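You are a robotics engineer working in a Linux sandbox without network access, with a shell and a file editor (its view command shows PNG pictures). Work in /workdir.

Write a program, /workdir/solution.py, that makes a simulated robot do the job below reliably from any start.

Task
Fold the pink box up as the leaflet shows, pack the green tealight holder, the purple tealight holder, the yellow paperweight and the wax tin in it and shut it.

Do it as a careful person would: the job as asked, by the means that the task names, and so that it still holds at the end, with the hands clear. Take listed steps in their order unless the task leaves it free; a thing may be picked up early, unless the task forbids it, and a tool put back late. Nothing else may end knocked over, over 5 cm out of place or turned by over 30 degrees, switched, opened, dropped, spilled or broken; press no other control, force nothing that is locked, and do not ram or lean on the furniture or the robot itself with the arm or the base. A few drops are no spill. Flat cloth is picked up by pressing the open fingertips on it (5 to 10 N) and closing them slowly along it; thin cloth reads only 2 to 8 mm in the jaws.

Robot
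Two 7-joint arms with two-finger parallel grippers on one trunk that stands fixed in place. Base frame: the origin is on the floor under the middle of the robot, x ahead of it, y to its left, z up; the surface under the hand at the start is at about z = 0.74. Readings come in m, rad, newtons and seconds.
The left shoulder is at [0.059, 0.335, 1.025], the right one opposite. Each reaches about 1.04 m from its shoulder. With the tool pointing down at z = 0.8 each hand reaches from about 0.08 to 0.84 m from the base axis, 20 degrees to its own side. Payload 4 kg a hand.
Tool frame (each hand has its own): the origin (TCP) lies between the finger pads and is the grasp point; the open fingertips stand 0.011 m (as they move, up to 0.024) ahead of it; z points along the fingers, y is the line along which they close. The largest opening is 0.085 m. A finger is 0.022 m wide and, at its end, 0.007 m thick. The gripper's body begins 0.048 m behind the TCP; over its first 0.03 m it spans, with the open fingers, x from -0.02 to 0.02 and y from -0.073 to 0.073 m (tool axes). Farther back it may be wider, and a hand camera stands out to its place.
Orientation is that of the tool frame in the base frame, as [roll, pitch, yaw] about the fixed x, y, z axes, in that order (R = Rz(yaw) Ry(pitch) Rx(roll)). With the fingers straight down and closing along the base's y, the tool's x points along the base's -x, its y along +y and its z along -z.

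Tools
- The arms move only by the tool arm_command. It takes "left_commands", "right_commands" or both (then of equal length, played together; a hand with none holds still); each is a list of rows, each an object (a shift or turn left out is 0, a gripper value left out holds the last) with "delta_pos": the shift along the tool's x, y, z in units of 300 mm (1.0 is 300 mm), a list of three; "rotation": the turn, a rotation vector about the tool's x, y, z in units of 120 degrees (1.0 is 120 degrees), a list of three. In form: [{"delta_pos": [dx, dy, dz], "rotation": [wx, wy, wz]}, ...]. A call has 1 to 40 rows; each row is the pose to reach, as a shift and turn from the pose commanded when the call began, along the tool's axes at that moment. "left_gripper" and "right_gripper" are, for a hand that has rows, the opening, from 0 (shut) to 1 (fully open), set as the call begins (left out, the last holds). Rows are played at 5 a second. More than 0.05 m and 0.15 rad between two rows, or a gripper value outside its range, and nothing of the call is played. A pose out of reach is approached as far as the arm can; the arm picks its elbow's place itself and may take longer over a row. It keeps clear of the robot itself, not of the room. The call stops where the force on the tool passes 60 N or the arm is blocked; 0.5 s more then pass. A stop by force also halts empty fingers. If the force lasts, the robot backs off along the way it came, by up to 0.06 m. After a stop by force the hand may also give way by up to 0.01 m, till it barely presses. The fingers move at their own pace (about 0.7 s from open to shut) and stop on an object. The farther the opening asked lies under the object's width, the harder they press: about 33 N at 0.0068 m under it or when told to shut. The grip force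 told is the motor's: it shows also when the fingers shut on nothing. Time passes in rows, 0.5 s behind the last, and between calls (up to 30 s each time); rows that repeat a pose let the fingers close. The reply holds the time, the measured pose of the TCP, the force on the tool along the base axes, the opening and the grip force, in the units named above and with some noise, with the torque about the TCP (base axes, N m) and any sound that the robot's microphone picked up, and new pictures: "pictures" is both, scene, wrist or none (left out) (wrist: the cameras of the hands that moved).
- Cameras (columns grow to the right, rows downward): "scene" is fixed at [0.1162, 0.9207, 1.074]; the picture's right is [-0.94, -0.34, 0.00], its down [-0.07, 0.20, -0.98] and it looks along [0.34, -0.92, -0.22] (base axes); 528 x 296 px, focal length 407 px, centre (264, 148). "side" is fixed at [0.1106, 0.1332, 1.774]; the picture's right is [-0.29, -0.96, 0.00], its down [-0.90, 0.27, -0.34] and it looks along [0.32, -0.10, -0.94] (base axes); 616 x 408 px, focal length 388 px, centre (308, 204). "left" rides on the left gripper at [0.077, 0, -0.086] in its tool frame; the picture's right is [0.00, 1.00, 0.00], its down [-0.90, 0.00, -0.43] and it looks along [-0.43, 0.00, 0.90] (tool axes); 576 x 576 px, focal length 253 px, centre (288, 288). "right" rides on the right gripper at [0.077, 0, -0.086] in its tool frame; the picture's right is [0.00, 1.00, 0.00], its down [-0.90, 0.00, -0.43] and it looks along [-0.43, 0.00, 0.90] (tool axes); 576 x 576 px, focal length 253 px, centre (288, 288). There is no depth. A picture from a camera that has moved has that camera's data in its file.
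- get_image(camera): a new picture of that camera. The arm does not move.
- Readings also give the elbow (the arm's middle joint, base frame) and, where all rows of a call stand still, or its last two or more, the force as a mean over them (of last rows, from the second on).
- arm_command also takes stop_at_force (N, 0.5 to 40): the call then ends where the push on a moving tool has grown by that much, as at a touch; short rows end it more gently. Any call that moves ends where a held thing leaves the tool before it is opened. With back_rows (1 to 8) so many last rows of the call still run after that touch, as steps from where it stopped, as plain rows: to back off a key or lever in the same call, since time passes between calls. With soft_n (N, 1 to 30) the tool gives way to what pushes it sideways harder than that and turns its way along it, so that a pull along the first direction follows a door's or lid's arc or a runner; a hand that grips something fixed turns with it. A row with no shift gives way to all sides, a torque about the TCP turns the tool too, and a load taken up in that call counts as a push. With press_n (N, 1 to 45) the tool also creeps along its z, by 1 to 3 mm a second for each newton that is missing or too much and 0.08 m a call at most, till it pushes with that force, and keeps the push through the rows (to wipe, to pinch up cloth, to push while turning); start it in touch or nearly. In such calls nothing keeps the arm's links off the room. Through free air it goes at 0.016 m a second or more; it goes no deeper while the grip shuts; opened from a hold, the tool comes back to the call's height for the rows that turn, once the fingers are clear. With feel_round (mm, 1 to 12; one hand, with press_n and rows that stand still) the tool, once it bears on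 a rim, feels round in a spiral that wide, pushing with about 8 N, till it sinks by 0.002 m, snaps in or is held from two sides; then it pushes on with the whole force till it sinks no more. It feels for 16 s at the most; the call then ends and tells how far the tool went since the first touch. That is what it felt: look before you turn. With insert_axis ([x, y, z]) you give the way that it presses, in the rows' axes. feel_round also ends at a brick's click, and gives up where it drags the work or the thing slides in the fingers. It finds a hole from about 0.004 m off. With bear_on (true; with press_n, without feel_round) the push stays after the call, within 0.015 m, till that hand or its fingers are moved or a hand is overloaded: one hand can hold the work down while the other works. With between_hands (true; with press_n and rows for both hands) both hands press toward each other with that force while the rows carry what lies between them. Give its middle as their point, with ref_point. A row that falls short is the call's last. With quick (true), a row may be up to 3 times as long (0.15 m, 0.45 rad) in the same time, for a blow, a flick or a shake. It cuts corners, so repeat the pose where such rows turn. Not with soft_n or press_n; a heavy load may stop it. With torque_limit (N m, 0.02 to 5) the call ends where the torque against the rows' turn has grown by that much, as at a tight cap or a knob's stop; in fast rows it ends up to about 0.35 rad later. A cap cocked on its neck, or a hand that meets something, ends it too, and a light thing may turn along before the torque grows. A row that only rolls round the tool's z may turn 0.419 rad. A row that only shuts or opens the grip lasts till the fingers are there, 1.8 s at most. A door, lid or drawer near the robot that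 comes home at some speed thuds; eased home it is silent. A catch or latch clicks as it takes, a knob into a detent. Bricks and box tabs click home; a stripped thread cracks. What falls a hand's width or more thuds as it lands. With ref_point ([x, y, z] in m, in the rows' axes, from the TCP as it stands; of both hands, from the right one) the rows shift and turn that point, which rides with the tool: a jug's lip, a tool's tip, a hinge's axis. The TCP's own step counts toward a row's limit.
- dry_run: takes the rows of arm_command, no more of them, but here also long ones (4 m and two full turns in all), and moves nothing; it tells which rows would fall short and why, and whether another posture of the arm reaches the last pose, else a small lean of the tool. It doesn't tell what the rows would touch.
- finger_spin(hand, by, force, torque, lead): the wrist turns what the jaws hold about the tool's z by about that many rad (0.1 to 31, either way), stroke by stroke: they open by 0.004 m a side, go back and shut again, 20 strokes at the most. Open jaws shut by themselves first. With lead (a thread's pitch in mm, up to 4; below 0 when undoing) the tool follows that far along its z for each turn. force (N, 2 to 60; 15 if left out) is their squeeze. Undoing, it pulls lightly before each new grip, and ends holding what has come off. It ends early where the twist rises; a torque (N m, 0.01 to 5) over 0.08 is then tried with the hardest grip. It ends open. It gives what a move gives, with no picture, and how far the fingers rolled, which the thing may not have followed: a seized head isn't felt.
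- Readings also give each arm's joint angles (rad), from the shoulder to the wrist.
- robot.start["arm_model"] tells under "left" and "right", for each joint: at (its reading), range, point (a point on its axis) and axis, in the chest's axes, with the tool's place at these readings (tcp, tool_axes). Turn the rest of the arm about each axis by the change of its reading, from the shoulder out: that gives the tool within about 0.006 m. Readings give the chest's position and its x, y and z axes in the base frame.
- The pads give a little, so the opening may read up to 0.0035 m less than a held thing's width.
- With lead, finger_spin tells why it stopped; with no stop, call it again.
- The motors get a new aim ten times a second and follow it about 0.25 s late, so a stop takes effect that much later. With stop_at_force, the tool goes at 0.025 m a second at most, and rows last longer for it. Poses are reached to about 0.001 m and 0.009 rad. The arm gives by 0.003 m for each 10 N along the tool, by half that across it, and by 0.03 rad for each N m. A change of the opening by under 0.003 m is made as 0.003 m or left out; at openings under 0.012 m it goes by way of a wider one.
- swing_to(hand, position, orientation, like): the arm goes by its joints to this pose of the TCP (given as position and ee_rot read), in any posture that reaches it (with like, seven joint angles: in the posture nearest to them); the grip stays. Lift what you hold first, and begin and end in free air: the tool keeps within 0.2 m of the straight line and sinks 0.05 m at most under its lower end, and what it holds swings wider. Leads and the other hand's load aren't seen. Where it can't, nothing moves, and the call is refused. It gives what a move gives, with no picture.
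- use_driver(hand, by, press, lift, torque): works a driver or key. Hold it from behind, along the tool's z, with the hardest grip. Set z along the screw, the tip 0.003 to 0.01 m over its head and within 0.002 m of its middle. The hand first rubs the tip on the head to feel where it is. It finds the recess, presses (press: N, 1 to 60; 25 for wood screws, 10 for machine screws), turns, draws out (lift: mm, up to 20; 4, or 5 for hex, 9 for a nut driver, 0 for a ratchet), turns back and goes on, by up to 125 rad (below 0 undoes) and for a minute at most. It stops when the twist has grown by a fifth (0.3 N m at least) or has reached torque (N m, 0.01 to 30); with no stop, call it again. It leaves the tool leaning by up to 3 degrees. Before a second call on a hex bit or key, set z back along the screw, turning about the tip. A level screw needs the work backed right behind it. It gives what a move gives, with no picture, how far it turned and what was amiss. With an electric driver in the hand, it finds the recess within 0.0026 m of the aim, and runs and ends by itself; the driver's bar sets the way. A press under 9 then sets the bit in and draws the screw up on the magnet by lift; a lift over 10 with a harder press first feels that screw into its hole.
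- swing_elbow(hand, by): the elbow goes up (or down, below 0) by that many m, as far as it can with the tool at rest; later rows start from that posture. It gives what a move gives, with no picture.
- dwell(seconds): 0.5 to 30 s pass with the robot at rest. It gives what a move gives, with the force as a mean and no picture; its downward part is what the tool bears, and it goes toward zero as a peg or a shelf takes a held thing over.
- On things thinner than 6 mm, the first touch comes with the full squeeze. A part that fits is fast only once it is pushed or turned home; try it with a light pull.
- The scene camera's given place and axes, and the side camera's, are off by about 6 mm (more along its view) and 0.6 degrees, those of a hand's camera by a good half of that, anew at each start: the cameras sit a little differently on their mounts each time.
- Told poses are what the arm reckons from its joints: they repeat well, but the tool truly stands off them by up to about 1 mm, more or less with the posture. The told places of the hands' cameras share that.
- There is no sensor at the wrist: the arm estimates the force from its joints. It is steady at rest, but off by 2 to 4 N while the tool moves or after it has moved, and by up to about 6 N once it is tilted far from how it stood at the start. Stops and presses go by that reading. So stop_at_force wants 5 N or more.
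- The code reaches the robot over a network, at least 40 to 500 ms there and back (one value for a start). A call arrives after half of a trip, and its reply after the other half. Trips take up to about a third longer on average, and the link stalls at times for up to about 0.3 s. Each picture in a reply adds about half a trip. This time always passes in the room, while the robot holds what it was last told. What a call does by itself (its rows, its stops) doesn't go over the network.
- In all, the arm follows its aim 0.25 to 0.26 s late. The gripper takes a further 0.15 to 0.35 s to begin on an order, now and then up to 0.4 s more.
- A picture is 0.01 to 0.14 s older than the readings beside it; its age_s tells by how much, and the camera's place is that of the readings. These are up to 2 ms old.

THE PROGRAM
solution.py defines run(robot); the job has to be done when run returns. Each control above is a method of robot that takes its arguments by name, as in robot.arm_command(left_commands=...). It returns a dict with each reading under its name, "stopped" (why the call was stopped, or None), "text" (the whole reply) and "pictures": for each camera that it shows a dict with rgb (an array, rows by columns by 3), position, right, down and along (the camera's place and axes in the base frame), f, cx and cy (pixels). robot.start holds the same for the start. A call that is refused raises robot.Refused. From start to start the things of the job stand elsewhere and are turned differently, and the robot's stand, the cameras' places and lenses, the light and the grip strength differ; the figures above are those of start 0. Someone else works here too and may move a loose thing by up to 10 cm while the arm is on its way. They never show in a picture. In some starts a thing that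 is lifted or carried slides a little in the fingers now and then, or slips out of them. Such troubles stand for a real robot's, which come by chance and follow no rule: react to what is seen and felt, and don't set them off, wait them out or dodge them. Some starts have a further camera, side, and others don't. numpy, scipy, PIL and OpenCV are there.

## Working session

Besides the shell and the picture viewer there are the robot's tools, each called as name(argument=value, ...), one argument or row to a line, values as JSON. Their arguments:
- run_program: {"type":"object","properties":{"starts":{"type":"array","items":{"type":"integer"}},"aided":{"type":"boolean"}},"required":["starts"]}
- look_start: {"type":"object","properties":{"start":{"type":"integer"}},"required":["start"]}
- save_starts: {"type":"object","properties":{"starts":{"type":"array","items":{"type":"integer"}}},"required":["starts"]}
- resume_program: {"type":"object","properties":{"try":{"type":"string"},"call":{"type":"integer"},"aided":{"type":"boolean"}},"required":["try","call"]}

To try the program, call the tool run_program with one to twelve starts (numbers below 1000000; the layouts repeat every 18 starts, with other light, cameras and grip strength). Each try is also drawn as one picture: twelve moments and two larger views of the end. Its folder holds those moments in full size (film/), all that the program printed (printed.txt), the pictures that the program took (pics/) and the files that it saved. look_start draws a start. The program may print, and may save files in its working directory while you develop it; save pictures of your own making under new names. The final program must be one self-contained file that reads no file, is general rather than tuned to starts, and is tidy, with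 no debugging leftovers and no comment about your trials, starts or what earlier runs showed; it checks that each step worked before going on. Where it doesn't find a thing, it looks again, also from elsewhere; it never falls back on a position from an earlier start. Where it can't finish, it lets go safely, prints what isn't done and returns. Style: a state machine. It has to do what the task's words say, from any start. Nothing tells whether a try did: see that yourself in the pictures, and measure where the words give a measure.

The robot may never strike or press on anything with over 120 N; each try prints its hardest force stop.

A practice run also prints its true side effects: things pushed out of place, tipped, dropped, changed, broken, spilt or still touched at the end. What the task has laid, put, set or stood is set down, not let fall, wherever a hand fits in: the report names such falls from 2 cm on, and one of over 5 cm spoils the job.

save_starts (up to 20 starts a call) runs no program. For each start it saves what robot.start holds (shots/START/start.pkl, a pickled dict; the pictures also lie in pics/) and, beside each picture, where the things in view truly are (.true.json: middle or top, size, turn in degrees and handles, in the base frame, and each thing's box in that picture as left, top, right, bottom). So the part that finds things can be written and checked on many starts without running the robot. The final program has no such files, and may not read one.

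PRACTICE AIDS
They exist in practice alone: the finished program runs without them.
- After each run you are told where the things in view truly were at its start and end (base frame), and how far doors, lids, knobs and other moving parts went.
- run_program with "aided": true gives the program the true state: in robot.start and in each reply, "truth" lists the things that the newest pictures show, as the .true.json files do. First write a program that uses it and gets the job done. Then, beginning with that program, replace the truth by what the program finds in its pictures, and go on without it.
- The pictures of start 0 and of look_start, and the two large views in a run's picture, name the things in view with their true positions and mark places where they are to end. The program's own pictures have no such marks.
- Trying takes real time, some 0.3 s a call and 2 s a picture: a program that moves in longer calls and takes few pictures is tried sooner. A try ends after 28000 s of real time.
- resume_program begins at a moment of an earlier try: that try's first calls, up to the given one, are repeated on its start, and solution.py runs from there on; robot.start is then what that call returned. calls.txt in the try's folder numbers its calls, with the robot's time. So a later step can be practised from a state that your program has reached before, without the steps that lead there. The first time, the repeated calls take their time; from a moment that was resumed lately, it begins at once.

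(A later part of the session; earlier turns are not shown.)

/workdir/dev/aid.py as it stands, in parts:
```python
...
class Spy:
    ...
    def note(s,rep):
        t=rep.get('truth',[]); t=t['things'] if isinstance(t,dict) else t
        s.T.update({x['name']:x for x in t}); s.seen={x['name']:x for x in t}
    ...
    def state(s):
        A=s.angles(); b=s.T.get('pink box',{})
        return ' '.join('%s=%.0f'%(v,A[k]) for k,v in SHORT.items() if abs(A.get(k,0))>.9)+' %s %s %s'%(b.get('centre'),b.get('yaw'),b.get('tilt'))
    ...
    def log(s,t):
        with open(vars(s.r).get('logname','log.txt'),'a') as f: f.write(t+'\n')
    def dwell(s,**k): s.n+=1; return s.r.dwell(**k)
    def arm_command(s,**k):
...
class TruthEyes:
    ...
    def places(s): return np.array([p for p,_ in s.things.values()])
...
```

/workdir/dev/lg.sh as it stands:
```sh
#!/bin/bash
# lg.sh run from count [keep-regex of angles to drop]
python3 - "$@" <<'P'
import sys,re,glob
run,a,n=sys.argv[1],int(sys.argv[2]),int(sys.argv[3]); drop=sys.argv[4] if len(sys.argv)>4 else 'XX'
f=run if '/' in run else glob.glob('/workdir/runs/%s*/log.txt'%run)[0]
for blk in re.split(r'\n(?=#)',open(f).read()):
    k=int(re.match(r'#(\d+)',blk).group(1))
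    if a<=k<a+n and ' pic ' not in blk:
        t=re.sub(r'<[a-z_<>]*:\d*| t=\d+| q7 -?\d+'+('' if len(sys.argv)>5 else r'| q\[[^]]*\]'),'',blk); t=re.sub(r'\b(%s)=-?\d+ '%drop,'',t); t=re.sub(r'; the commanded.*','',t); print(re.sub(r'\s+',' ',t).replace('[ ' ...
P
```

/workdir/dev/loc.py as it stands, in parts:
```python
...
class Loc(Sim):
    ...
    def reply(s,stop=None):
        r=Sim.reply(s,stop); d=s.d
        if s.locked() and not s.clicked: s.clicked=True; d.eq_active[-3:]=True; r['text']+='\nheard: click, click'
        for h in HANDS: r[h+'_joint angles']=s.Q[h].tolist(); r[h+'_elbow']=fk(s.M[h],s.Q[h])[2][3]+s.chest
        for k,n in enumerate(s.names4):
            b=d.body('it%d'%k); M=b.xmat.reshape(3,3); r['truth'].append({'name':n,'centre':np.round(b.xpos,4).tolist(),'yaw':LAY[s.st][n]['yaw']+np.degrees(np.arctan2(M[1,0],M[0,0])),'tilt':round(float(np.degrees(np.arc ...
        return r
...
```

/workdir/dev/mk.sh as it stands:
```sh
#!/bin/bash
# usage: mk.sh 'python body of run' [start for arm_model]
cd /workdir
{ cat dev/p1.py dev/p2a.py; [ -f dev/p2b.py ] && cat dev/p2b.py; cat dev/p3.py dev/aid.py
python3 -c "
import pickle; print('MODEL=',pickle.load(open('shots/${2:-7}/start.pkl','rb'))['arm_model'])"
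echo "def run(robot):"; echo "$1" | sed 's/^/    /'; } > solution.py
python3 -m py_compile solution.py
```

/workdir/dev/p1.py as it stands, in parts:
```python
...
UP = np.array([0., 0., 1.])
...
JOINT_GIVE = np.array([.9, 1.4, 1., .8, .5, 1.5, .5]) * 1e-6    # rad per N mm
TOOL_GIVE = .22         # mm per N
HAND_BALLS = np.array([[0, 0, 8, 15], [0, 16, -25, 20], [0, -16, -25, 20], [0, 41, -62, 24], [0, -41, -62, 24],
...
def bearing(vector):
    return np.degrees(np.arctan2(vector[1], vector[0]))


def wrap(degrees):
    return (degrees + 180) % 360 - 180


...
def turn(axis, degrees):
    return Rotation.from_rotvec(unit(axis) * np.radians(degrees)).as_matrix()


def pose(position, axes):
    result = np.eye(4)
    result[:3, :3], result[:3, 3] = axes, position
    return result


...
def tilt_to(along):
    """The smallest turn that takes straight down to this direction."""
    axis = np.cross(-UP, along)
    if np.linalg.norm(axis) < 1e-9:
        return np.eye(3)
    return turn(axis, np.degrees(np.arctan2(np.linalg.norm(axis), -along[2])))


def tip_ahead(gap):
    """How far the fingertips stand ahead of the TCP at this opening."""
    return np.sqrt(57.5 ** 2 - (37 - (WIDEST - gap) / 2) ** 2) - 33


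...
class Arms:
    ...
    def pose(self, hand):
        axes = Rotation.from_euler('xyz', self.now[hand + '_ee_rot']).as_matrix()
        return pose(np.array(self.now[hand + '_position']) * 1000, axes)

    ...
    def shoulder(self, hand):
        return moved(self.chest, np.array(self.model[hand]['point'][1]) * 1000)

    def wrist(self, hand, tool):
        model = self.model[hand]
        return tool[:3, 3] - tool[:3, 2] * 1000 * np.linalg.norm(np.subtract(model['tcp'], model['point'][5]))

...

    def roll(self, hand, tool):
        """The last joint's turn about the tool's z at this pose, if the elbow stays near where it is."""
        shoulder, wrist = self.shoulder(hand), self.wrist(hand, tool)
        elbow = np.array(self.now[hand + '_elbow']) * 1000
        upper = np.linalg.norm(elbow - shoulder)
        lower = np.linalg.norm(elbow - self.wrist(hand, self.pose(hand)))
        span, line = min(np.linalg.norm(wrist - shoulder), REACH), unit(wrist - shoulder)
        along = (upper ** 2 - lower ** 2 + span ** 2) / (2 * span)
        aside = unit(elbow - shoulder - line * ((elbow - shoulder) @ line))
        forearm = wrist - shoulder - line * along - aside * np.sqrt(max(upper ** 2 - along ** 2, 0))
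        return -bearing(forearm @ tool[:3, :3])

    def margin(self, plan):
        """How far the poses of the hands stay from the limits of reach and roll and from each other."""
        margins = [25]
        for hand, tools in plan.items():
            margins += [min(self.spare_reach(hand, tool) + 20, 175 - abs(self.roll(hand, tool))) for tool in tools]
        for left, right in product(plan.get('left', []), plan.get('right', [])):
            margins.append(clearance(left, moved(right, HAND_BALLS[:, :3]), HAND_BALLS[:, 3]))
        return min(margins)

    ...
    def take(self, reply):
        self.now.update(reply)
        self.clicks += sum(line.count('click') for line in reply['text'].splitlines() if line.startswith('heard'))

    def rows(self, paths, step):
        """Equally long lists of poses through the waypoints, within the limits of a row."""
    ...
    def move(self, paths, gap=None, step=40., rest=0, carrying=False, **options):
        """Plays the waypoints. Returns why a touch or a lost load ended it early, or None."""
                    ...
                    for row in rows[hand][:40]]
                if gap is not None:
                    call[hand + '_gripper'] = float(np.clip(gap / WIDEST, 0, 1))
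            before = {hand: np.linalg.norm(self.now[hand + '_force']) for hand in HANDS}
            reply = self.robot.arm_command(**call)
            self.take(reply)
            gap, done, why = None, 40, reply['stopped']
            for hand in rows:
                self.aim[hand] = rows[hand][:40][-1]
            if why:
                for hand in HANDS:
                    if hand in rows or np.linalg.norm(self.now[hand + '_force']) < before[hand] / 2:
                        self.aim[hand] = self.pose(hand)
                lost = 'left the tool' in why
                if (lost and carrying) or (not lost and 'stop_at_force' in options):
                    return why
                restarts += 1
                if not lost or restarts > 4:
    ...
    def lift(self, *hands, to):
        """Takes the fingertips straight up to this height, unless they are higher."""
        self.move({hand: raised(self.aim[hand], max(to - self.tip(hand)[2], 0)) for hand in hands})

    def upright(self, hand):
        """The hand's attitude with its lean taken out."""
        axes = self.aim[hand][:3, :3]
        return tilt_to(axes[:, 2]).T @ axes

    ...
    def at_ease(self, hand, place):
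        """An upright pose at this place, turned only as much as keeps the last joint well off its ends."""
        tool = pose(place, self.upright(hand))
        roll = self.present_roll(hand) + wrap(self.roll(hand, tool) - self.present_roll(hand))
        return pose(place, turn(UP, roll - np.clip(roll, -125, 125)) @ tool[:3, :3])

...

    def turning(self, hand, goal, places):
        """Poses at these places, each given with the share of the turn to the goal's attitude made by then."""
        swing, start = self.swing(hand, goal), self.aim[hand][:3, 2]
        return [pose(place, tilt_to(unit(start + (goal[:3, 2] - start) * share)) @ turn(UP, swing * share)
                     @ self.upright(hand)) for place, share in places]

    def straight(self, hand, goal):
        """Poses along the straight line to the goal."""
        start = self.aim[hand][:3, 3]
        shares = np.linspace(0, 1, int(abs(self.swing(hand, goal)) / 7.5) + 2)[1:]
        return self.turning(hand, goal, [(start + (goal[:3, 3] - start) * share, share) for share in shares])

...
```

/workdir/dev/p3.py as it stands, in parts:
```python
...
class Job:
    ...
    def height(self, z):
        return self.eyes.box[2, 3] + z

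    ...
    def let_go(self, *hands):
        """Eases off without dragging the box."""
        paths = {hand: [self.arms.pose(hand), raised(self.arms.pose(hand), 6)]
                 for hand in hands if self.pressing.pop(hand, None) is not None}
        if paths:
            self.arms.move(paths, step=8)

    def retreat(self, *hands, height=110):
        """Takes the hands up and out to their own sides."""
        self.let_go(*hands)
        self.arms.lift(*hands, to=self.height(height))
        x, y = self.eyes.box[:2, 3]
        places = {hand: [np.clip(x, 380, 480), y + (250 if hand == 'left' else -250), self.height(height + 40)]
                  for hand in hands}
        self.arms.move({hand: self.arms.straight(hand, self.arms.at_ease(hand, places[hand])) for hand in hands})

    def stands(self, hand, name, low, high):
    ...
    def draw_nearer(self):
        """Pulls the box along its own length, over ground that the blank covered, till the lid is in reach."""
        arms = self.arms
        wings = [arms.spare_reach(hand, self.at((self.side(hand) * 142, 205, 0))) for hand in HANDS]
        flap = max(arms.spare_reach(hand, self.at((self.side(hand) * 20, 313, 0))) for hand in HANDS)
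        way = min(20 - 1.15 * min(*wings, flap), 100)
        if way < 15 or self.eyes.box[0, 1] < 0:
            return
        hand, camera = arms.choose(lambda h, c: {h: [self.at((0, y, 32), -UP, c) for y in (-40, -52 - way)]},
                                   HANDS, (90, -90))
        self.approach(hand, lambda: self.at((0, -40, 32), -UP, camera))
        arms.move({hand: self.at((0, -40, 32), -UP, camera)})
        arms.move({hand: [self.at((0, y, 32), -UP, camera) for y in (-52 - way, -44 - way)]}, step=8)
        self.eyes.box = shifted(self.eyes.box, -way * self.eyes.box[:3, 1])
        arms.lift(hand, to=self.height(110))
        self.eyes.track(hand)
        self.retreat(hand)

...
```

```bash
cd /workdir; python3 - <<'E'
s=open('dev/p1.py').read()
a=s.index("    def roll(self, hand, tool):"); b=s.index("    def margin(")
s=s[:a]+'''    def roll(self, hand, tool):
        """How far the hand's camera is turned from pointing away from the shoulder. The wrist ends near 175."""
        return wrap(bearing(upright(tool)[:, 0]) - bearing(self.wrist(hand, tool) - self.shoulder(hand)))

'''+s[b:]
a=s.index("    def upright(self, hand):"); b=s.index("    def turning(")
s=s[:a]+'''    def at_ease(self, hand, place, most=125):
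        """An upright pose at this place, turned only as much as keeps the wrist well off its ends."""
        tool, roll = pose(place, upright(self.aim[hand])), self.roll(hand, self.aim[hand])
        roll += wrap(self.roll(hand, tool) - roll)
        return pose(place, turn(UP, np.clip(roll, -most, most) - roll) @ tool[:3, :3])

    def twisted(self, hand):
        joints = np.degrees(self.now[hand + '_joint angles'])
        return joints[5] < 5 or abs(joints[4]) > 70 or abs(joints[2]) > 70

    def unwind(self, hand, goal):
        """Goes to a pose in free air by the joints, into the posture with the elbow up. Tells if it could."""
        try:
            self.take(self.robot.swing_to(hand=hand, position=(goal[:3, 3] / 1000).tolist(), like=ELBOW_UP,
                                          orientation=Rotation.from_matrix(goal[:3, :3]).as_euler('xyz').tolist()))
        except self.robot.Refused:
            return False
        self.aim[hand] = self.pose(hand)
        return True

    def swing(self, hand, goal):
        """The turn about the vertical that leads to this attitude the way the wrist allows."""
        change = bearing(upright(goal)[:, 0]) - bearing(upright(self.aim[hand])[:, 0])
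        wanted = self.roll(hand, goal) - self.roll(hand, self.aim[hand])
        return wanted + wrap(change - wanted)

'''+s[b:]
s=s.replace("@ self.upright(hand)) for","@ upright(self.aim[hand])) for")
s=s.replace('''def tip_ahead(gap):''','''def upright(tool):
    """A hand's axes with its lean taken out."""
    return tilt_to(tool[:3, 2]).T @ tool[:3, :3]


def tip_ahead(gap):''')
s=s.replace("TOOL_GIVE = .22","ELBOW_UP = [0., .4, 0., 1.9, 0., .9, 0.]\nTOOL_GIVE = .22")
open('dev/p1.py','w').write(s)
s=open('dev/p3.py').read()
s=s.replace("""        self.arms.move({hand: self.arms.straight(hand, self.arms.at_ease(hand, places[hand])) for hand in hands})
""","""        for hand in filter(arms.twisted, hands):
            arms.lift(hand, to=self.height(height + 25))
            arms.unwind(hand, arms.at_ease(hand, places[hand], 90))
        arms.move({hand: arms.straight(hand, arms.at_ease(hand, places[hand])) for hand in hands})
""").replace("""        self.let_go(*hands)
        self.arms.lift(*hands, to=self.height(height))
""","""        arms = self.arms
        self.let_go(*hands)
        arms.lift(*hands, to=self.height(height))
""").replace("np.clip(x, 380, 480)","np.clip(x, 420, 480)")
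open('dev/p3.py','w').write(s)
s=open('dev/aid.py').read()
s=s.replace("    def dwell(s,**k)","""    def swing_to(s,**k):
        try: rep=s.r.swing_to(**k)
        except s.Refused as e: s.log('   ! swing refused %s'%e); print('  swing refused',s.n); raise
        s.n+=1; s.note(rep); h=k['hand']; s.log('#%d t=%.0f swing_to %s q%s\\n      %s'%(s.n,rep['t'],h,np.round(np.degrees(rep[h+'_joint angles'])).astype(int),s.state())); return rep
    def dwell(s,**k)""")
open('dev/aid.py','w').write(s)
E
bash dev/mk.sh 'job=dev_run(robot,99,0,MODEL,tries=1); job.retreat(*HANDS)
for k in range(11,15):
    STATES[k][1](job); print(k,job.arms.robot.n,job.arms.now["t"],job.arms.robot.state()[-60:])
'
```

```text
(no output)
```

resume_program(
  try="038_start7",
  call=243,
  aided=true,
)

```text
start 7: the program ran to its end; ended at 623 s after 78 calls; force stops 0; side effects: none; picture: runs/040_start7/film.png
truly, at the start (base frame, m): pink box middle [0.427, 0.036, 0.741], turned -103.0 degrees; green tealight holder middle [0.514, 0.244, 0.751], turned 124.0 degrees; pink box inside top [0.429, 0.035, 0.743], turned -103.0 degrees; purple tealight holder middle [0.476, -0.268, 0.751], turned -67.0 degrees; yellow paperweight middle [0.383, -0.204, 0.749], turned 157.0 degrees; wax tin middle [0.367, 0.279, 0.749], turned -1.0 degrees; pink box right back ear middle [0.495, -0.094, 0.741], turned to 0.0 degrees (shut 90.0, open 0.0); pink box right lid wing middle [0.59, -0.106, 0.741], turned to 0.0 degrees (shut 90.0, open 0.0); pink box left side middle [0.453, 0.144, 0.741], turned to 0.0 degrees (shut 90.0, open 0.0); pink box left front ear middle [0.358, 0.166, 0.741], turned to -0.0 degrees (shut 90.0, open 0.0); pink box left back ear middle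 [0.546, 0.122, 0.741], turned to 0.0 degrees (shut 90.0, open 0.0); pink box right side middle [0.402, -0.073, 0.741], turned to 0.0 degrees (shut 90.0, open 0.0); pink box back wall middle [0.521, 0.014, 0.741], turned to -0.0 degrees (shut 90.0, open 0.0); pink box lid middle [0.61, -0.007, 0.741], turned to 0.0 degrees (shut 90.0, open 0.0); pink box left lid wing middle [0.635, 0.09, 0.741], turned to 0.0 degrees (shut 90.0, open 0.0); pink box lid flap middle [0.694, -0.027, 0.741], turned to 0.0 degrees (shut 90.0, open 0.0)
truly, at the end (base frame, m): pink box middle [0.393, 0.044, 0.741], turned -103.0 degrees; green tealight holder middle [0.412, 0.004, 0.754], turned -144.0 degrees; pink box inside top [0.394, 0.044, 0.743], turned -103.0 degrees; purple tealight holder middle [0.358, 0.018, 0.754], turned 175.0 degrees; yellow paperweight middle [0.378, 0.085, 0.752], turned 167.0 degrees; wax tin middle [0.431, 0.07, 0.752], turned 1.0 degrees; pink box right lid wing middle [0.534, -0.074, 0.817], turned to 90.0 degrees (shut 90.0, open 0.0); pink box left side middle [0.413, 0.129, 0.766], turned to 88.8 degrees (shut 90.0, open 0.0); pink box right side middle [0.372, -0.04, 0.766], turned to 88.8 degrees (shut 90.0, open 0.0); pink box right back ear middle [0.446, -0.03, 0.767], turned to 87.6 degrees (shut 90.0, open 0.0); pink box left back ear middle [0.475, 0.086, 0.767], turned to 86.4 degrees (shut 90.0, open 0.0); pink box lid middle [0.56, 0.004, 0.799], turned to 0.1 degrees (shut 90.0, open 0.0); pink box wall top middle [0.326, 0.06, 0.791], turned to 83.3 degrees (shut 90.0, open 0.0); pink box left lid wing middle [0.572, 0.086, 0.817], turned to 89.3 degrees (shut 90.0, open 0.0); pink box back wall middle [0.483, 0.023, 0.754], turned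 to 30.0 degrees (shut 90.0, open 0.0); pink box inner wall middle [0.33, 0.059, 0.767], turned to 95.8 degrees (shut 90.0, open 0.0)
truly, parts that move: pink box right back ear turns from 90 (shut) to 0 (open) degrees: 0 at the start, 0 to 87.6 on the way, 87.6 at the end; pink box right lid wing turns from 90 (shut) to 0 (open) degrees: 0 at the start, 0 to 90 on the way, 90 at the end; pink box left side turns from 90 (shut) to 0 (open) degrees: 0 at the start, 0 to 88.8 on the way, 88.8 at the end; pink box left front ear turns from 90 (shut) to 0 (open) degrees: -0 at the start, -0 to 89.8 on the way, 89.8 at the end; pink box left back ear turns from 90 (shut) to 0 (open) degrees: 0 at the start, 0 to 86.4 on the way, 86.4 at the end; pink box right side turns from 90 (shut) to 0 (open) degrees: 0 at the start, 0 to 88.8 on the way, 88.8 at the end; pink box back wall turns from 90 (shut) to 0 (open) degrees: -0 at the start, -0 to 30 on the way, 30 at the end; pink box lid turns from 90 (shut) to 0 (open) degrees: 0 at the start, 0 to 0.1 on the way, 0.1 at the end
[('gre', [-222.0, 73.0, 11.0], 0), ('pur', [285.0, 151.0, 11.0], 0), ('wax', [-223.0, -78.0, 9.0], 0)]
11 24 538.8 =96 bw=30 flap=55 Lw=89 Rw=90 [0.393, 0.044, 0.741] -103.0 0
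12 42 570.5 =96 bw=30 flap=55 Lw=89 Rw=90 [0.393, 0.044, 0.741] -103.0 0
13 60 596.5 =96 bw=30 flap=55 Lw=89 Rw=90 [0.393, 0.044, 0.741] -103.0 0
14 78 622.4 =96 bw=30 flap=55 Lw=89 Rw=90 [0.393, 0.044, 0.741] -103.0 0
```

```bash
cd /workdir
bash dev/mk.sh 'job=dev_run(robot,15,16,MODEL,tries=1)'
```

```text
(no output)
```

resume_program(
  try="040_start7",
  call=321,
  aided=true,
)

```text
start 7: the program ran to its end; ended at 688 s after 30 calls; force stops 0; side effects: none; picture: runs/041_start7/film.png
truly, at the start (base frame, m): pink box middle [0.427, 0.036, 0.741], turned -103.0 degrees; green tealight holder middle [0.514, 0.244, 0.751], turned 124.0 degrees; pink box inside top [0.429, 0.035, 0.743], turned -103.0 degrees; purple tealight holder middle [0.476, -0.268, 0.751], turned -67.0 degrees; yellow paperweight middle [0.383, -0.204, 0.749], turned 157.0 degrees; wax tin middle [0.367, 0.279, 0.749], turned -1.0 degrees; pink box right back ear middle [0.495, -0.094, 0.741], turned to 0.0 degrees (shut 90.0, open 0.0); pink box right lid wing middle [0.59, -0.106, 0.741], turned to 0.0 degrees (shut 90.0, open 0.0); pink box left side middle [0.453, 0.144, 0.741], turned to 0.0 degrees (shut 90.0, open 0.0); pink box left front ear middle [0.358, 0.166, 0.741], turned to -0.0 degrees (shut 90.0, open 0.0); pink box left back ear middle [0.546, 0.122, 0.741], turned to 0.0 degrees (shut 90.0, open 0.0); pink box right side middle [0.402, -0.073, 0.741], turned to 0.0 degrees (shut 90.0, open 0.0); pink box back wall middle [0.521, 0.014, 0.741], turned to -0.0 degrees (shut 90.0, open 0.0); pink box lid middle [0.61, -0.007, 0.741], turned to 0.0 degrees (shut 90.0, open 0.0); pink box left lid wing middle [0.635, 0.09, 0.741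], turned to 0.0 degrees (shut 90.0, open 0.0); pink box lid flap middle [0.694, -0.027, 0.741], turned to 0.0 degrees (shut 90.0, open 0.0)
truly, at the end (base frame, m): pink box middle [0.395, 0.041, 0.741], turned -105.0 degrees; green tealight holder middle [0.414, 0.001, 0.754], turned -145.0 degrees; pink box inside top [0.397, 0.04, 0.743], turned -105.0 degrees; purple tealight holder middle [0.36, 0.016, 0.754], turned 174.0 degrees; yellow paperweight middle [0.382, 0.082, 0.752], turned 166.0 degrees; wax tin middle [0.435, 0.067, 0.752], turned 0.0 degrees; pink box right lid wing middle [0.455, -0.06, 0.849], turned to 89.6 degrees (shut 90.0, open 0.0); pink box right back ear middle [0.446, -0.035, 0.767], turned to 87.6 degrees (shut 90.0, open 0.0); pink box right side middle [0.372, -0.043, 0.766], turned to 88.8 degrees (shut 90.0, open 0.0); pink box lid flap middle [0.476, 0.019, 0.921], turned to 63.4 degrees (shut 90.0, open 0.0); pink box lid middle [0.494, 0.014, 0.846], turned to 40.4 degrees (shut 90.0, open 0.0); pink box left side middle [0.418, 0.125, 0.766], turned to 88.8 degrees (shut 90.0, open 0.0); pink box left lid wing middle [0.498, 0.098, 0.849], turned to 89.2 degrees (shut 90.0, open 0.0); pink box left front ear middle [0.344, 0.115, 0.767], turned to 89.6 degrees (shut 90.0, open 0.0); pink box back wall middle [0.479, 0.018, 0.76], turned to 50.0 degrees (shut 90.0, open 0.0); pink box left back ear middle [0.478, 0.08, 0.767], turned to 86.5 degrees (shut 90.0, open 0.0)
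truly, parts that move: pink box right back ear turns from 90 (shut) to 0 (open) degrees: 0 at the start, 0 to 90 on the way, 87.6 at the end; pink box right lid wing turns from 90 (shut) to 0 (open) degrees: 0 at the start, 0 to 90 on the way, 89.6 at the end; pink box left side turns from 90 (shut) to 0 (open) degrees: 0 at the start, 0 to 88.8 on the way, 88.8 at the end; pink box left front ear turns from 90 (shut) to 0 (open) degrees: -0 at the start, -0 to 89.8 on the way, 89.6 at the end; pink box left back ear turns from 90 (shut) to 0 (open) degrees: 0 at the start, 0 to 90 on the way, 86.5 at the end; pink box right side turns from 90 (shut) to 0 (open) degrees: 0 at the start, 0 to 88.9 on the way, 88.8 at the end; pink box back wall turns from 90 (shut) to 0 (open) degrees: -0 at the start, -0 to 90.5 on the way, 50 at the end; pink box lid turns from 90 (shut) to 0 (open) degrees: 0 at the start, 0 to 77.1 on the way, 40.4 at the end
  !#18 fence:925<shut_lid:904<dev_run:1030 right hand out of reach, approached as far as the arm can: row 2 (row 2: joint 4 at its end (1 is at the shoulder); short by 0.035 m and 0.0 rad)
15 #28 t=687  
16 #30 t=687 Ls=89 Rs=89 LF=90 RF=90 LB=86 RB=88 fw=89 top=83 in=96 bw=50 lid=40 flap=63 Lw=89 Rw=90 [0.395, 0.041, 0.741] -105.0 0 
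[('gre', [34.0, 29.0, 14.0], 0), ('pur', [33.0, -27.0, 14.0], 0), ('yel', [-36.0, -23.0, 12.0], 0), ('wax', [-35.0, 32.0, 12.0], 0)]
```

```bash
cd /workdir; bash dev/lg.sh 041 1 40 'Ls|Rs|LF|RF|fw|top|in' q
```

```text
#3 travel:318 | r19 [48.7 -63.8 94.3] F[0 2 0] g0.0 q[104 32 57 142 45 -22 104] LB=86 RB=88 bw=30 Lw=89 Rw=90 [0.393, 0.044, 0.741] -103.0 0
#5 approach:476 | r1 [49. -63.7 94.2] F[0 2 0] g0.0 q[104 32 57 143 45 -22 104] LB=86 RB=88 bw=30 Lw=89 Rw=90 [0.393, 0.044, 0.741] -103.0 0
#6 bear:482 | r1 [48.4 -63.9 65.5] F[1 1 0] g0.0 q[100 38 53 144 36 -28 110] LB=86 RB=88 bw=30 Lw=89 Rw=90 [0.393, 0.044, 0.741] -103.0 0
#7 bear:486 | r6 [49.1 -63.8 57.7] F[-1 4 20] g0.0 q[95 38 46 145 26 -31 120] LB=86 RB=88 bw=30 Lw=89 Rw=90 [0.393, 0.044, 0.741] -103.0 0
#8 lift:260 | l1 [-248.6 -31.1 163.1] F[0 2 -1] g50.7 q[23 16 21 114 -7 51 15] LB=86 RB=88 bw=30 Lw=89 Rw=90 [0.393, 0.044, 0.741] -103.0 0
#9 travel:318 | l26 [-2.7 262.7 160.6] F[0 1 1] g0.0 q[16 59 -25 39 7 81 164] LB=86 RB=88 bw=30 flap=55 Lw=89 Rw=90 [0.393, 0.044, 0.741] -104.0 0
#10 arrive:328 | l3 [-5.7 262.2 163.9] F[0 0 0] g0.0 q[16 58 -25 39 7 81 164] LB=86 RB=88 bw=30 flap=55 Lw=89 Rw=90 [0.392, 0.044, 0.741] -104.0 0
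#12 approach:476 | l1 [-5.7 263. 163.3] F[1 1 1] g0.0 q[16 58 -25 39 7 81 163] LB=86 RB=88 bw=30 flap=55 Lw=89 Rw=90 [0.392, 0.044, 0.741] -104.0 0
#13 shut_lid:898 | l3 [-5.3 262.1 75.4] F[1 0 1] g0.0 q[15 62 -25 47 8 70 165] LB=86 RB=88 bw=30 flap=55 Lw=89 Rw=90 [0.392, 0.044, 0.741] -104.0 0
#14 shut_lid:899 | l28 [-5.4 90.8 167.2] F[2 1 0] g0.0 q[8 35 -30 87 3 57 160] LB=86 RB=89 bw=30 lid=7 flap=55 Lw=89 Rw=90 [0.392, 0.044, 0.742] -104.0 0
#15 shut_lid:902 | l8 [-5.5 -7.4 150.7] F[1 0 1] g0.0 q[6 26 -32 107 -1 45 160] LB=86 RB=90 bw=30 lid=42 flap=55 Lw=89 Rw=90 [0.392, 0.044, 0.741] -103.0 0
#16 shut_lid:903 | l6 [-5.3 -49.7 145.4] F[1 1 1] g0.0 q[5 22 -34 115 -3 41 160] LB=86 RB=90 bw=30 lid=44 flap=56 Lw=89 Rw=90 [0.392, 0.044, 0.741] -103.0 0
#17 let_go:500 | r3 [50.8 -62.7 64.2] F[-1 1 1] g0.0 q[94 35 43 145 22 -28 124] LB=86 RB=90 bw=30 lid=43 flap=56 Lw=89 Rw=90 [0.392, 0.044, 0.741] -103.0 0
#18 fence:925 | r2 [54.7 -62.1 77.1] F[0 0 1] g0.0 q[93 31 42 145 19 -25 128] LB=86 RB=90 bw=30 lid=43 flap=56 Lw=89 Rw=90 [0.392, 0.044, 0.741] -103.0 0 ! right hand out of reach, approached as far as the arm can: row 2 (row 2: j
#19 fence:926 | r14 [184.3 -18.7 85.9] F[1 -1 -1] g70.4 q[26 23 -13 124 10 34 112] LB=86 RB=90 bw=30 lid=43 flap=58 Lw=89 Rw=90 [0.392, 0.044, 0.741] -103.0 0
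#20 fence:927 | r31 [-35.3 150. 71.8] F[2 0 -1] g70.4 q[48 57 30 59 -30 74 -33] LB=90 RB=90 bw=90 lid=43 flap=58 Lw=89 Rw=90 [0.392, 0.044, 0.741] -103.0 0
#21 fence:928 | r2 [-35.1 110.5 43.6] F[1 -1 -1] g70.4 q[52 56 29 68 -31 67 -33] LB=90 RB=90 bw=90 lid=43 flap=58 Lw=89 Rw=90 [0.392, 0.044, 0.741] -103.0 0
#22 fence:929 | r4 [-34.8 84.1 44.1] F[1 -1 0] g70.4 q[55 54 30 73 -32 65 -33] LB=90 RB=90 bw=90 lid=43 flap=59 Lw=89 Rw=90 [0.392, 0.044, 0.741] -103.0 0
#23 shut_lid:908 | l14 [-5.5 -71.6 56. ] F[1 -3 2] g0.0 q[9 32 -31 125 5 22 154] LB=90 RB=90 bw=90 lid=77 flap=98 Lw=89 Rw=90 [0.392, 0.044, 0.741] -104.0 0
#24 shut_lid:910 | l10 [-5.5 -48.8 93.1] F[0 -2 3] g0.0 q[5 29 -35 118 4 32 155] LB=89 RB=89 bw=85 lid=58 flap=122 Lw=89 Rw=90 [0.389, 0.045, 0.741] -104.0 0
#25 shut_lid:911 | l9 [-5. -58. 52.7] F[1 -19 10] g0.0 q[9 33 -30 122 6 23 154] LB=89 RB=89 bw=86 lid=77 flap=106 Lw=89 Rw=90 [0.398, 0.041, 0.741] -104.0 0
#26 shut_lid:913 | l2 [-5.1 -48.4 111.4] F[1 -1 2] g0.0 q[4 27 -36 117 3 35 155] | r2 [-35.5 99.1 43.6] F[2 -3 0] g70.4 q[53 55 30 70 -32 66 -33] LB=89 RB=89 bw=78 lid=59 flap=93 Lw=89 Rw=90 [0.396, 0.043, 0.741] -103.0 0
#27 lift:260 | l2 [-5.2 -49.1 111.1] F[1 -1 2] g0.0 q[4 27 -36 117 3 35 155] | r2 [-35.3 99.7 109.3] F[1 0 -1] g70.4 q[53 51 31 67 -29 74 -36] LB=89 RB=89 bw=78 lid=59 flap=92 Lw=89 Rw=90 [0.396, 0.043, 0.741] -103.0 0
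#28 retreat:513 | l14 [-250.2 -33.4 126.3] F[1 0 0] g0.0 q[-2 20 -10 116 5 45 121] | r14 [200.6 87.2 134.5] F[1 0 1] g70.4 q[51 26 38 110 -21 51 -16] LB=86 RB=88 bw=50 lid=40 flap=63 Lw=89 Rw=90 [0.395, 0.041, 0.741] -105.0 0
```

View /workdir/runs/041_start7/film.png

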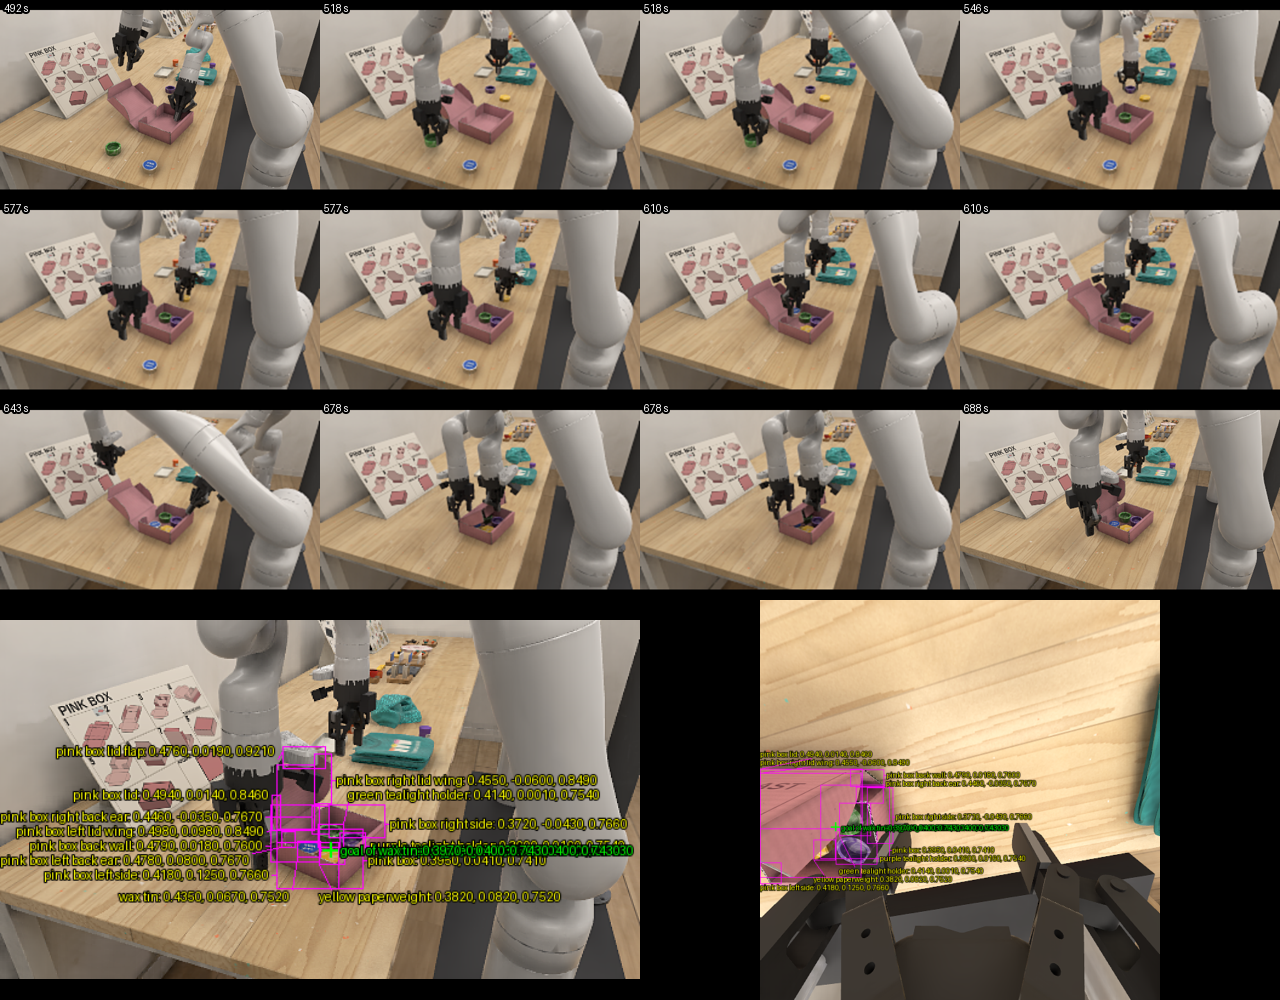

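```bash
cd /workdir; python3 - <<'E'
s=open('dev/p1.py').read()
s=s.replace("""                self.aim[hand] = rows[hand][:40][-1]
""","""                short = hand + ' hand out of reach' in reply['text']
                self.aim[hand] = self.pose(hand) if short else rows[hand][:40][-1]
""")
open('dev/p1.py','w').write(s)
E
bash dev/mk.sh 'job=dev_run(robot,99,0,MODEL,tries=1); a=job.arms
def say(t): a.robot.get_image("right"); a.robot.get_image("left"); print(t,a.robot.state()[24:])
say("start")
a.move({"right":job.at((0,100,95),slant(10,6),90,70)}); say("fence off")
a.move({"right":job.at((25,20,85),slant(15,6),90,0)},gap=0,rest=2); a.move({"right":job.at((25,20,63),slant(15,6),90,0)},step=6,rest=1); say("on top")
a.move({"left":shifted(a.aim["left"],job.eyes.box[:3,:3]@[0,-12,4])}); say("worker off")
a.move({"right":job.at((25,20,50),slant(15,6),90,0)},step=3,rest=1); say("pressed")
a.lift("right",to=job.height(100)); say("released"); robot.dwell(seconds=5); job.retreat(*HANDS); say("end")
'
```

```text
(no output)
```

resume_program(
  try="041_start7",
  call=344,
  aided=true,
)

```text
start 7: the program ran to its end; ended at 702 s after 25 calls; force stops 0; side effects: none; picture: runs/042_start7/film.png
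truly, at the start (base frame, m): pink box middle [0.427, 0.036, 0.741], turned -103.0 degrees; green tealight holder middle [0.514, 0.244, 0.751], turned 124.0 degrees; pink box inside top [0.429, 0.035, 0.743], turned -103.0 degrees; purple tealight holder middle [0.476, -0.268, 0.751], turned -67.0 degrees; yellow paperweight middle [0.383, -0.204, 0.749], turned 157.0 degrees; wax tin middle [0.367, 0.279, 0.749], turned -1.0 degrees; pink box right back ear middle [0.495, -0.094, 0.741], turned to 0.0 degrees (shut 90.0, open 0.0); pink box right lid wing middle [0.59, -0.106, 0.741], turned to 0.0 degrees (shut 90.0, open 0.0); pink box left side middle [0.453, 0.144, 0.741], turned to 0.0 degrees (shut 90.0, open 0.0); pink box left front ear middle [0.358, 0.166, 0.741], turned to -0.0 degrees (shut 90.0, open 0.0); pink box left back ear middle [0.546, 0.122, 0.741], turned to 0.0 degrees (shut 90.0, open 0.0); pink box right side middle [0.402, -0.073, 0.741], turned to 0.0 degrees (shut 90.0, open 0.0); pink box back wall middle [0.521, 0.014, 0.741], turned to -0.0 degrees (shut 90.0, open 0.0); pink box lid middle [0.61, -0.007, 0.741], turned to 0.0 degrees (shut 90.0, open 0.0); pink box left lid wing middle [0.635, 0.09, 0.741], turned to 0.0 degrees (shut 90.0, open 0.0); pink box lid flap middle [0.694, -0.027, 0.741], turned to 0.0 degrees (shut 90.0, open 0.0)
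truly, at the end (base frame, m): pink box middle [0.398, 0.041, 0.741], turned -105.0 degrees; green tealight holder middle [0.415, 0.0, 0.754], turned -146.0 degrees; pink box inside top [0.399, 0.041, 0.743], turned -105.0 degrees; purple tealight holder middle [0.362, 0.016, 0.754], turned 174.0 degrees; yellow paperweight middle [0.383, 0.082, 0.752], turned 166.0 degrees; wax tin middle [0.437, 0.065, 0.752], turned -1.0 degrees; pink box right lid wing middle [0.453, -0.058, 0.846], turned to 89.5 degrees (shut 90.0, open 0.0); pink box right side middle [0.375, -0.043, 0.766], turned to 88.9 degrees (shut 90.0, open 0.0); pink box left side middle [0.42, 0.125, 0.766], turned to 88.9 degrees (shut 90.0, open 0.0); pink box left lid wing middle [0.495, 0.1, 0.846], turned to 89.2 degrees (shut 90.0, open 0.0); pink box right back ear middle [0.45, -0.034, 0.766], turned to 87.7 degrees (shut 90.0, open 0.0); pink box left front ear middle [0.347, 0.115, 0.767], turned to 89.6 degrees (shut 90.0, open 0.0); pink box lid flap middle [0.47, 0.022, 0.923], turned to 48.8 degrees (shut 90.0, open 0.0); pink box lid middle [0.492, 0.016, 0.845], turned to 46.3 degrees (shut 90.0, open 0.0); pink box left back ear middle [0.481, 0.081, 0.766], turned to 86.6 degrees (shut 90.0, open 0.0); pink box back wall middle [0.483, 0.019, 0.76], turned to 49.2 degrees (shut 90.0, open 0.0)
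truly, parts that move: pink box right back ear turns from 90 (shut) to 0 (open) degrees: 0 at the start, 0 to 90 on the way, 87.7 at the end; pink box right lid wing turns from 90 (shut) to 0 (open) degrees: 0 at the start, 0 to 90 on the way, 89.5 at the end; pink box left side turns from 90 (shut) to 0 (open) degrees: 0 at the start, 0 to 88.9 on the way, 88.9 at the end; pink box left front ear turns from 90 (shut) to 0 (open) degrees: -0 at the start, -0 to 89.6 on the way, 89.6 at the end; pink box left back ear turns from 90 (shut) to 0 (open) degrees: 0 at the start, 0 to 90 on the way, 86.6 at the end; pink box right side turns from 90 (shut) to 0 (open) degrees: 0 at the start, 0 to 88.9 on the way, 88.9 at the end; pink box back wall turns from 90 (shut) to 0 (open) degrees: -0 at the start, -0 to 90.5 on the way, 49.2 at the end; pink box lid turns from 90 (shut) to 0 (open) degrees: 0 at the start, 0 to 87.7 on the way, 46.3 at the end
[('gre', [34.0, 28.0, 14.0], 0), ('pur', [33.0, -27.0, 14.0], 0), ('yel', [-36.0, -24.0, 12.0], 0), ('wax', [-35.0, 32.0, 12.0], 0)]
start top=83 in=96 bw=90 lid=77 flap=98 Lw=89 [0.392, 0.044, 0.741] -104.0 0
fence off top=83 in=96 bw=86 lid=76 flap=87 Lw=89 Rw=90 [0.397, 0.041, 0.741] -105.0 0
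on top fw=89 top=83 in=96 bw=86 lid=77 flap=85 Lw=89 Rw=90 [0.397, 0.041, 0.741] -105.0 0
worker off fw=89 top=83 in=96 bw=86 lid=77 flap=85 Lw=89 Rw=90 [0.397, 0.041, 0.741] -105.0 0
pressed fw=90 top=83 in=96 bw=89 lid=88 flap=22 Lw=89 Rw=90 [0.398, 0.041, 0.741] -105.0 0
released fw=90 top=83 in=96 bw=88 lid=82 flap=48 Lw=89 Rw=90 [0.398, 0.041, 0.741] -105.0 0
end RB=88 fw=89 top=83 in=96 bw=49 lid=46 flap=49 Lw=89 Rw=90 [0.398, 0.041, 0.741] -105.0 0
```

```bash
cd /workdir; bash dev/lg.sh 042 1 40 'Ls|Rs|LF|RF|fw|top|in|LB|RB|Lw|Rw' 
```

```text
#5 run:1042 | r2 [0.5 99.1 94.6] F[2 1 1] g70.4 bw=86 lid=76 flap=87 [0.397, 0.041, 0.741] -105.0 0
#8 run:1043 | r5 [25.1 19. 84.9] F[1 1 1] g0.0 bw=86 lid=76 flap=86 [0.397, 0.041, 0.741] -105.0 0
#9 run:1043 | r5 [23.7 19.1 73.7] F[4 -4 20] g0.0 bw=86 lid=77 flap=85 [0.397, 0.041, 0.741] -105.0 0
#12 run:1044 | l1 [-5.6 -82.4 60.1] F[-1 0 0] g0.0 bw=86 lid=77 flap=85 [0.397, 0.041, 0.741] -105.0 0
#15 run:1045 | r6 [23.5 19.3 73.1] F[10 -7 43] g0.0 bw=85 lid=77 flap=85 [0.398, 0.041, 0.741] -105.0 0
#18 lift:261 | r1 [25. 18.7 76.4] F[2 1 -1] g0.0 bw=88 lid=82 flap=48 [0.398, 0.041, 0.741] -105.0 0
#21 lift:261 | l2 [-6. -83.9 109.6] F[0 0 0] g0.0 | r2 [24.9 18.9 111.2] F[2 -1 1] g0.0 bw=82 lid=61 flap=49 [0.398, 0.041, 0.741] -105.0 0
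#22 retreat:514 | l14 [-249.4 -33. 125.6] F[1 1 -1] g0.0 | r14 [235.7 86. 124.9] F[0 0 0] g0.0 bw=49 lid=46 flap=49 [0.398, 0.041, 0.741] -105.0 0
```

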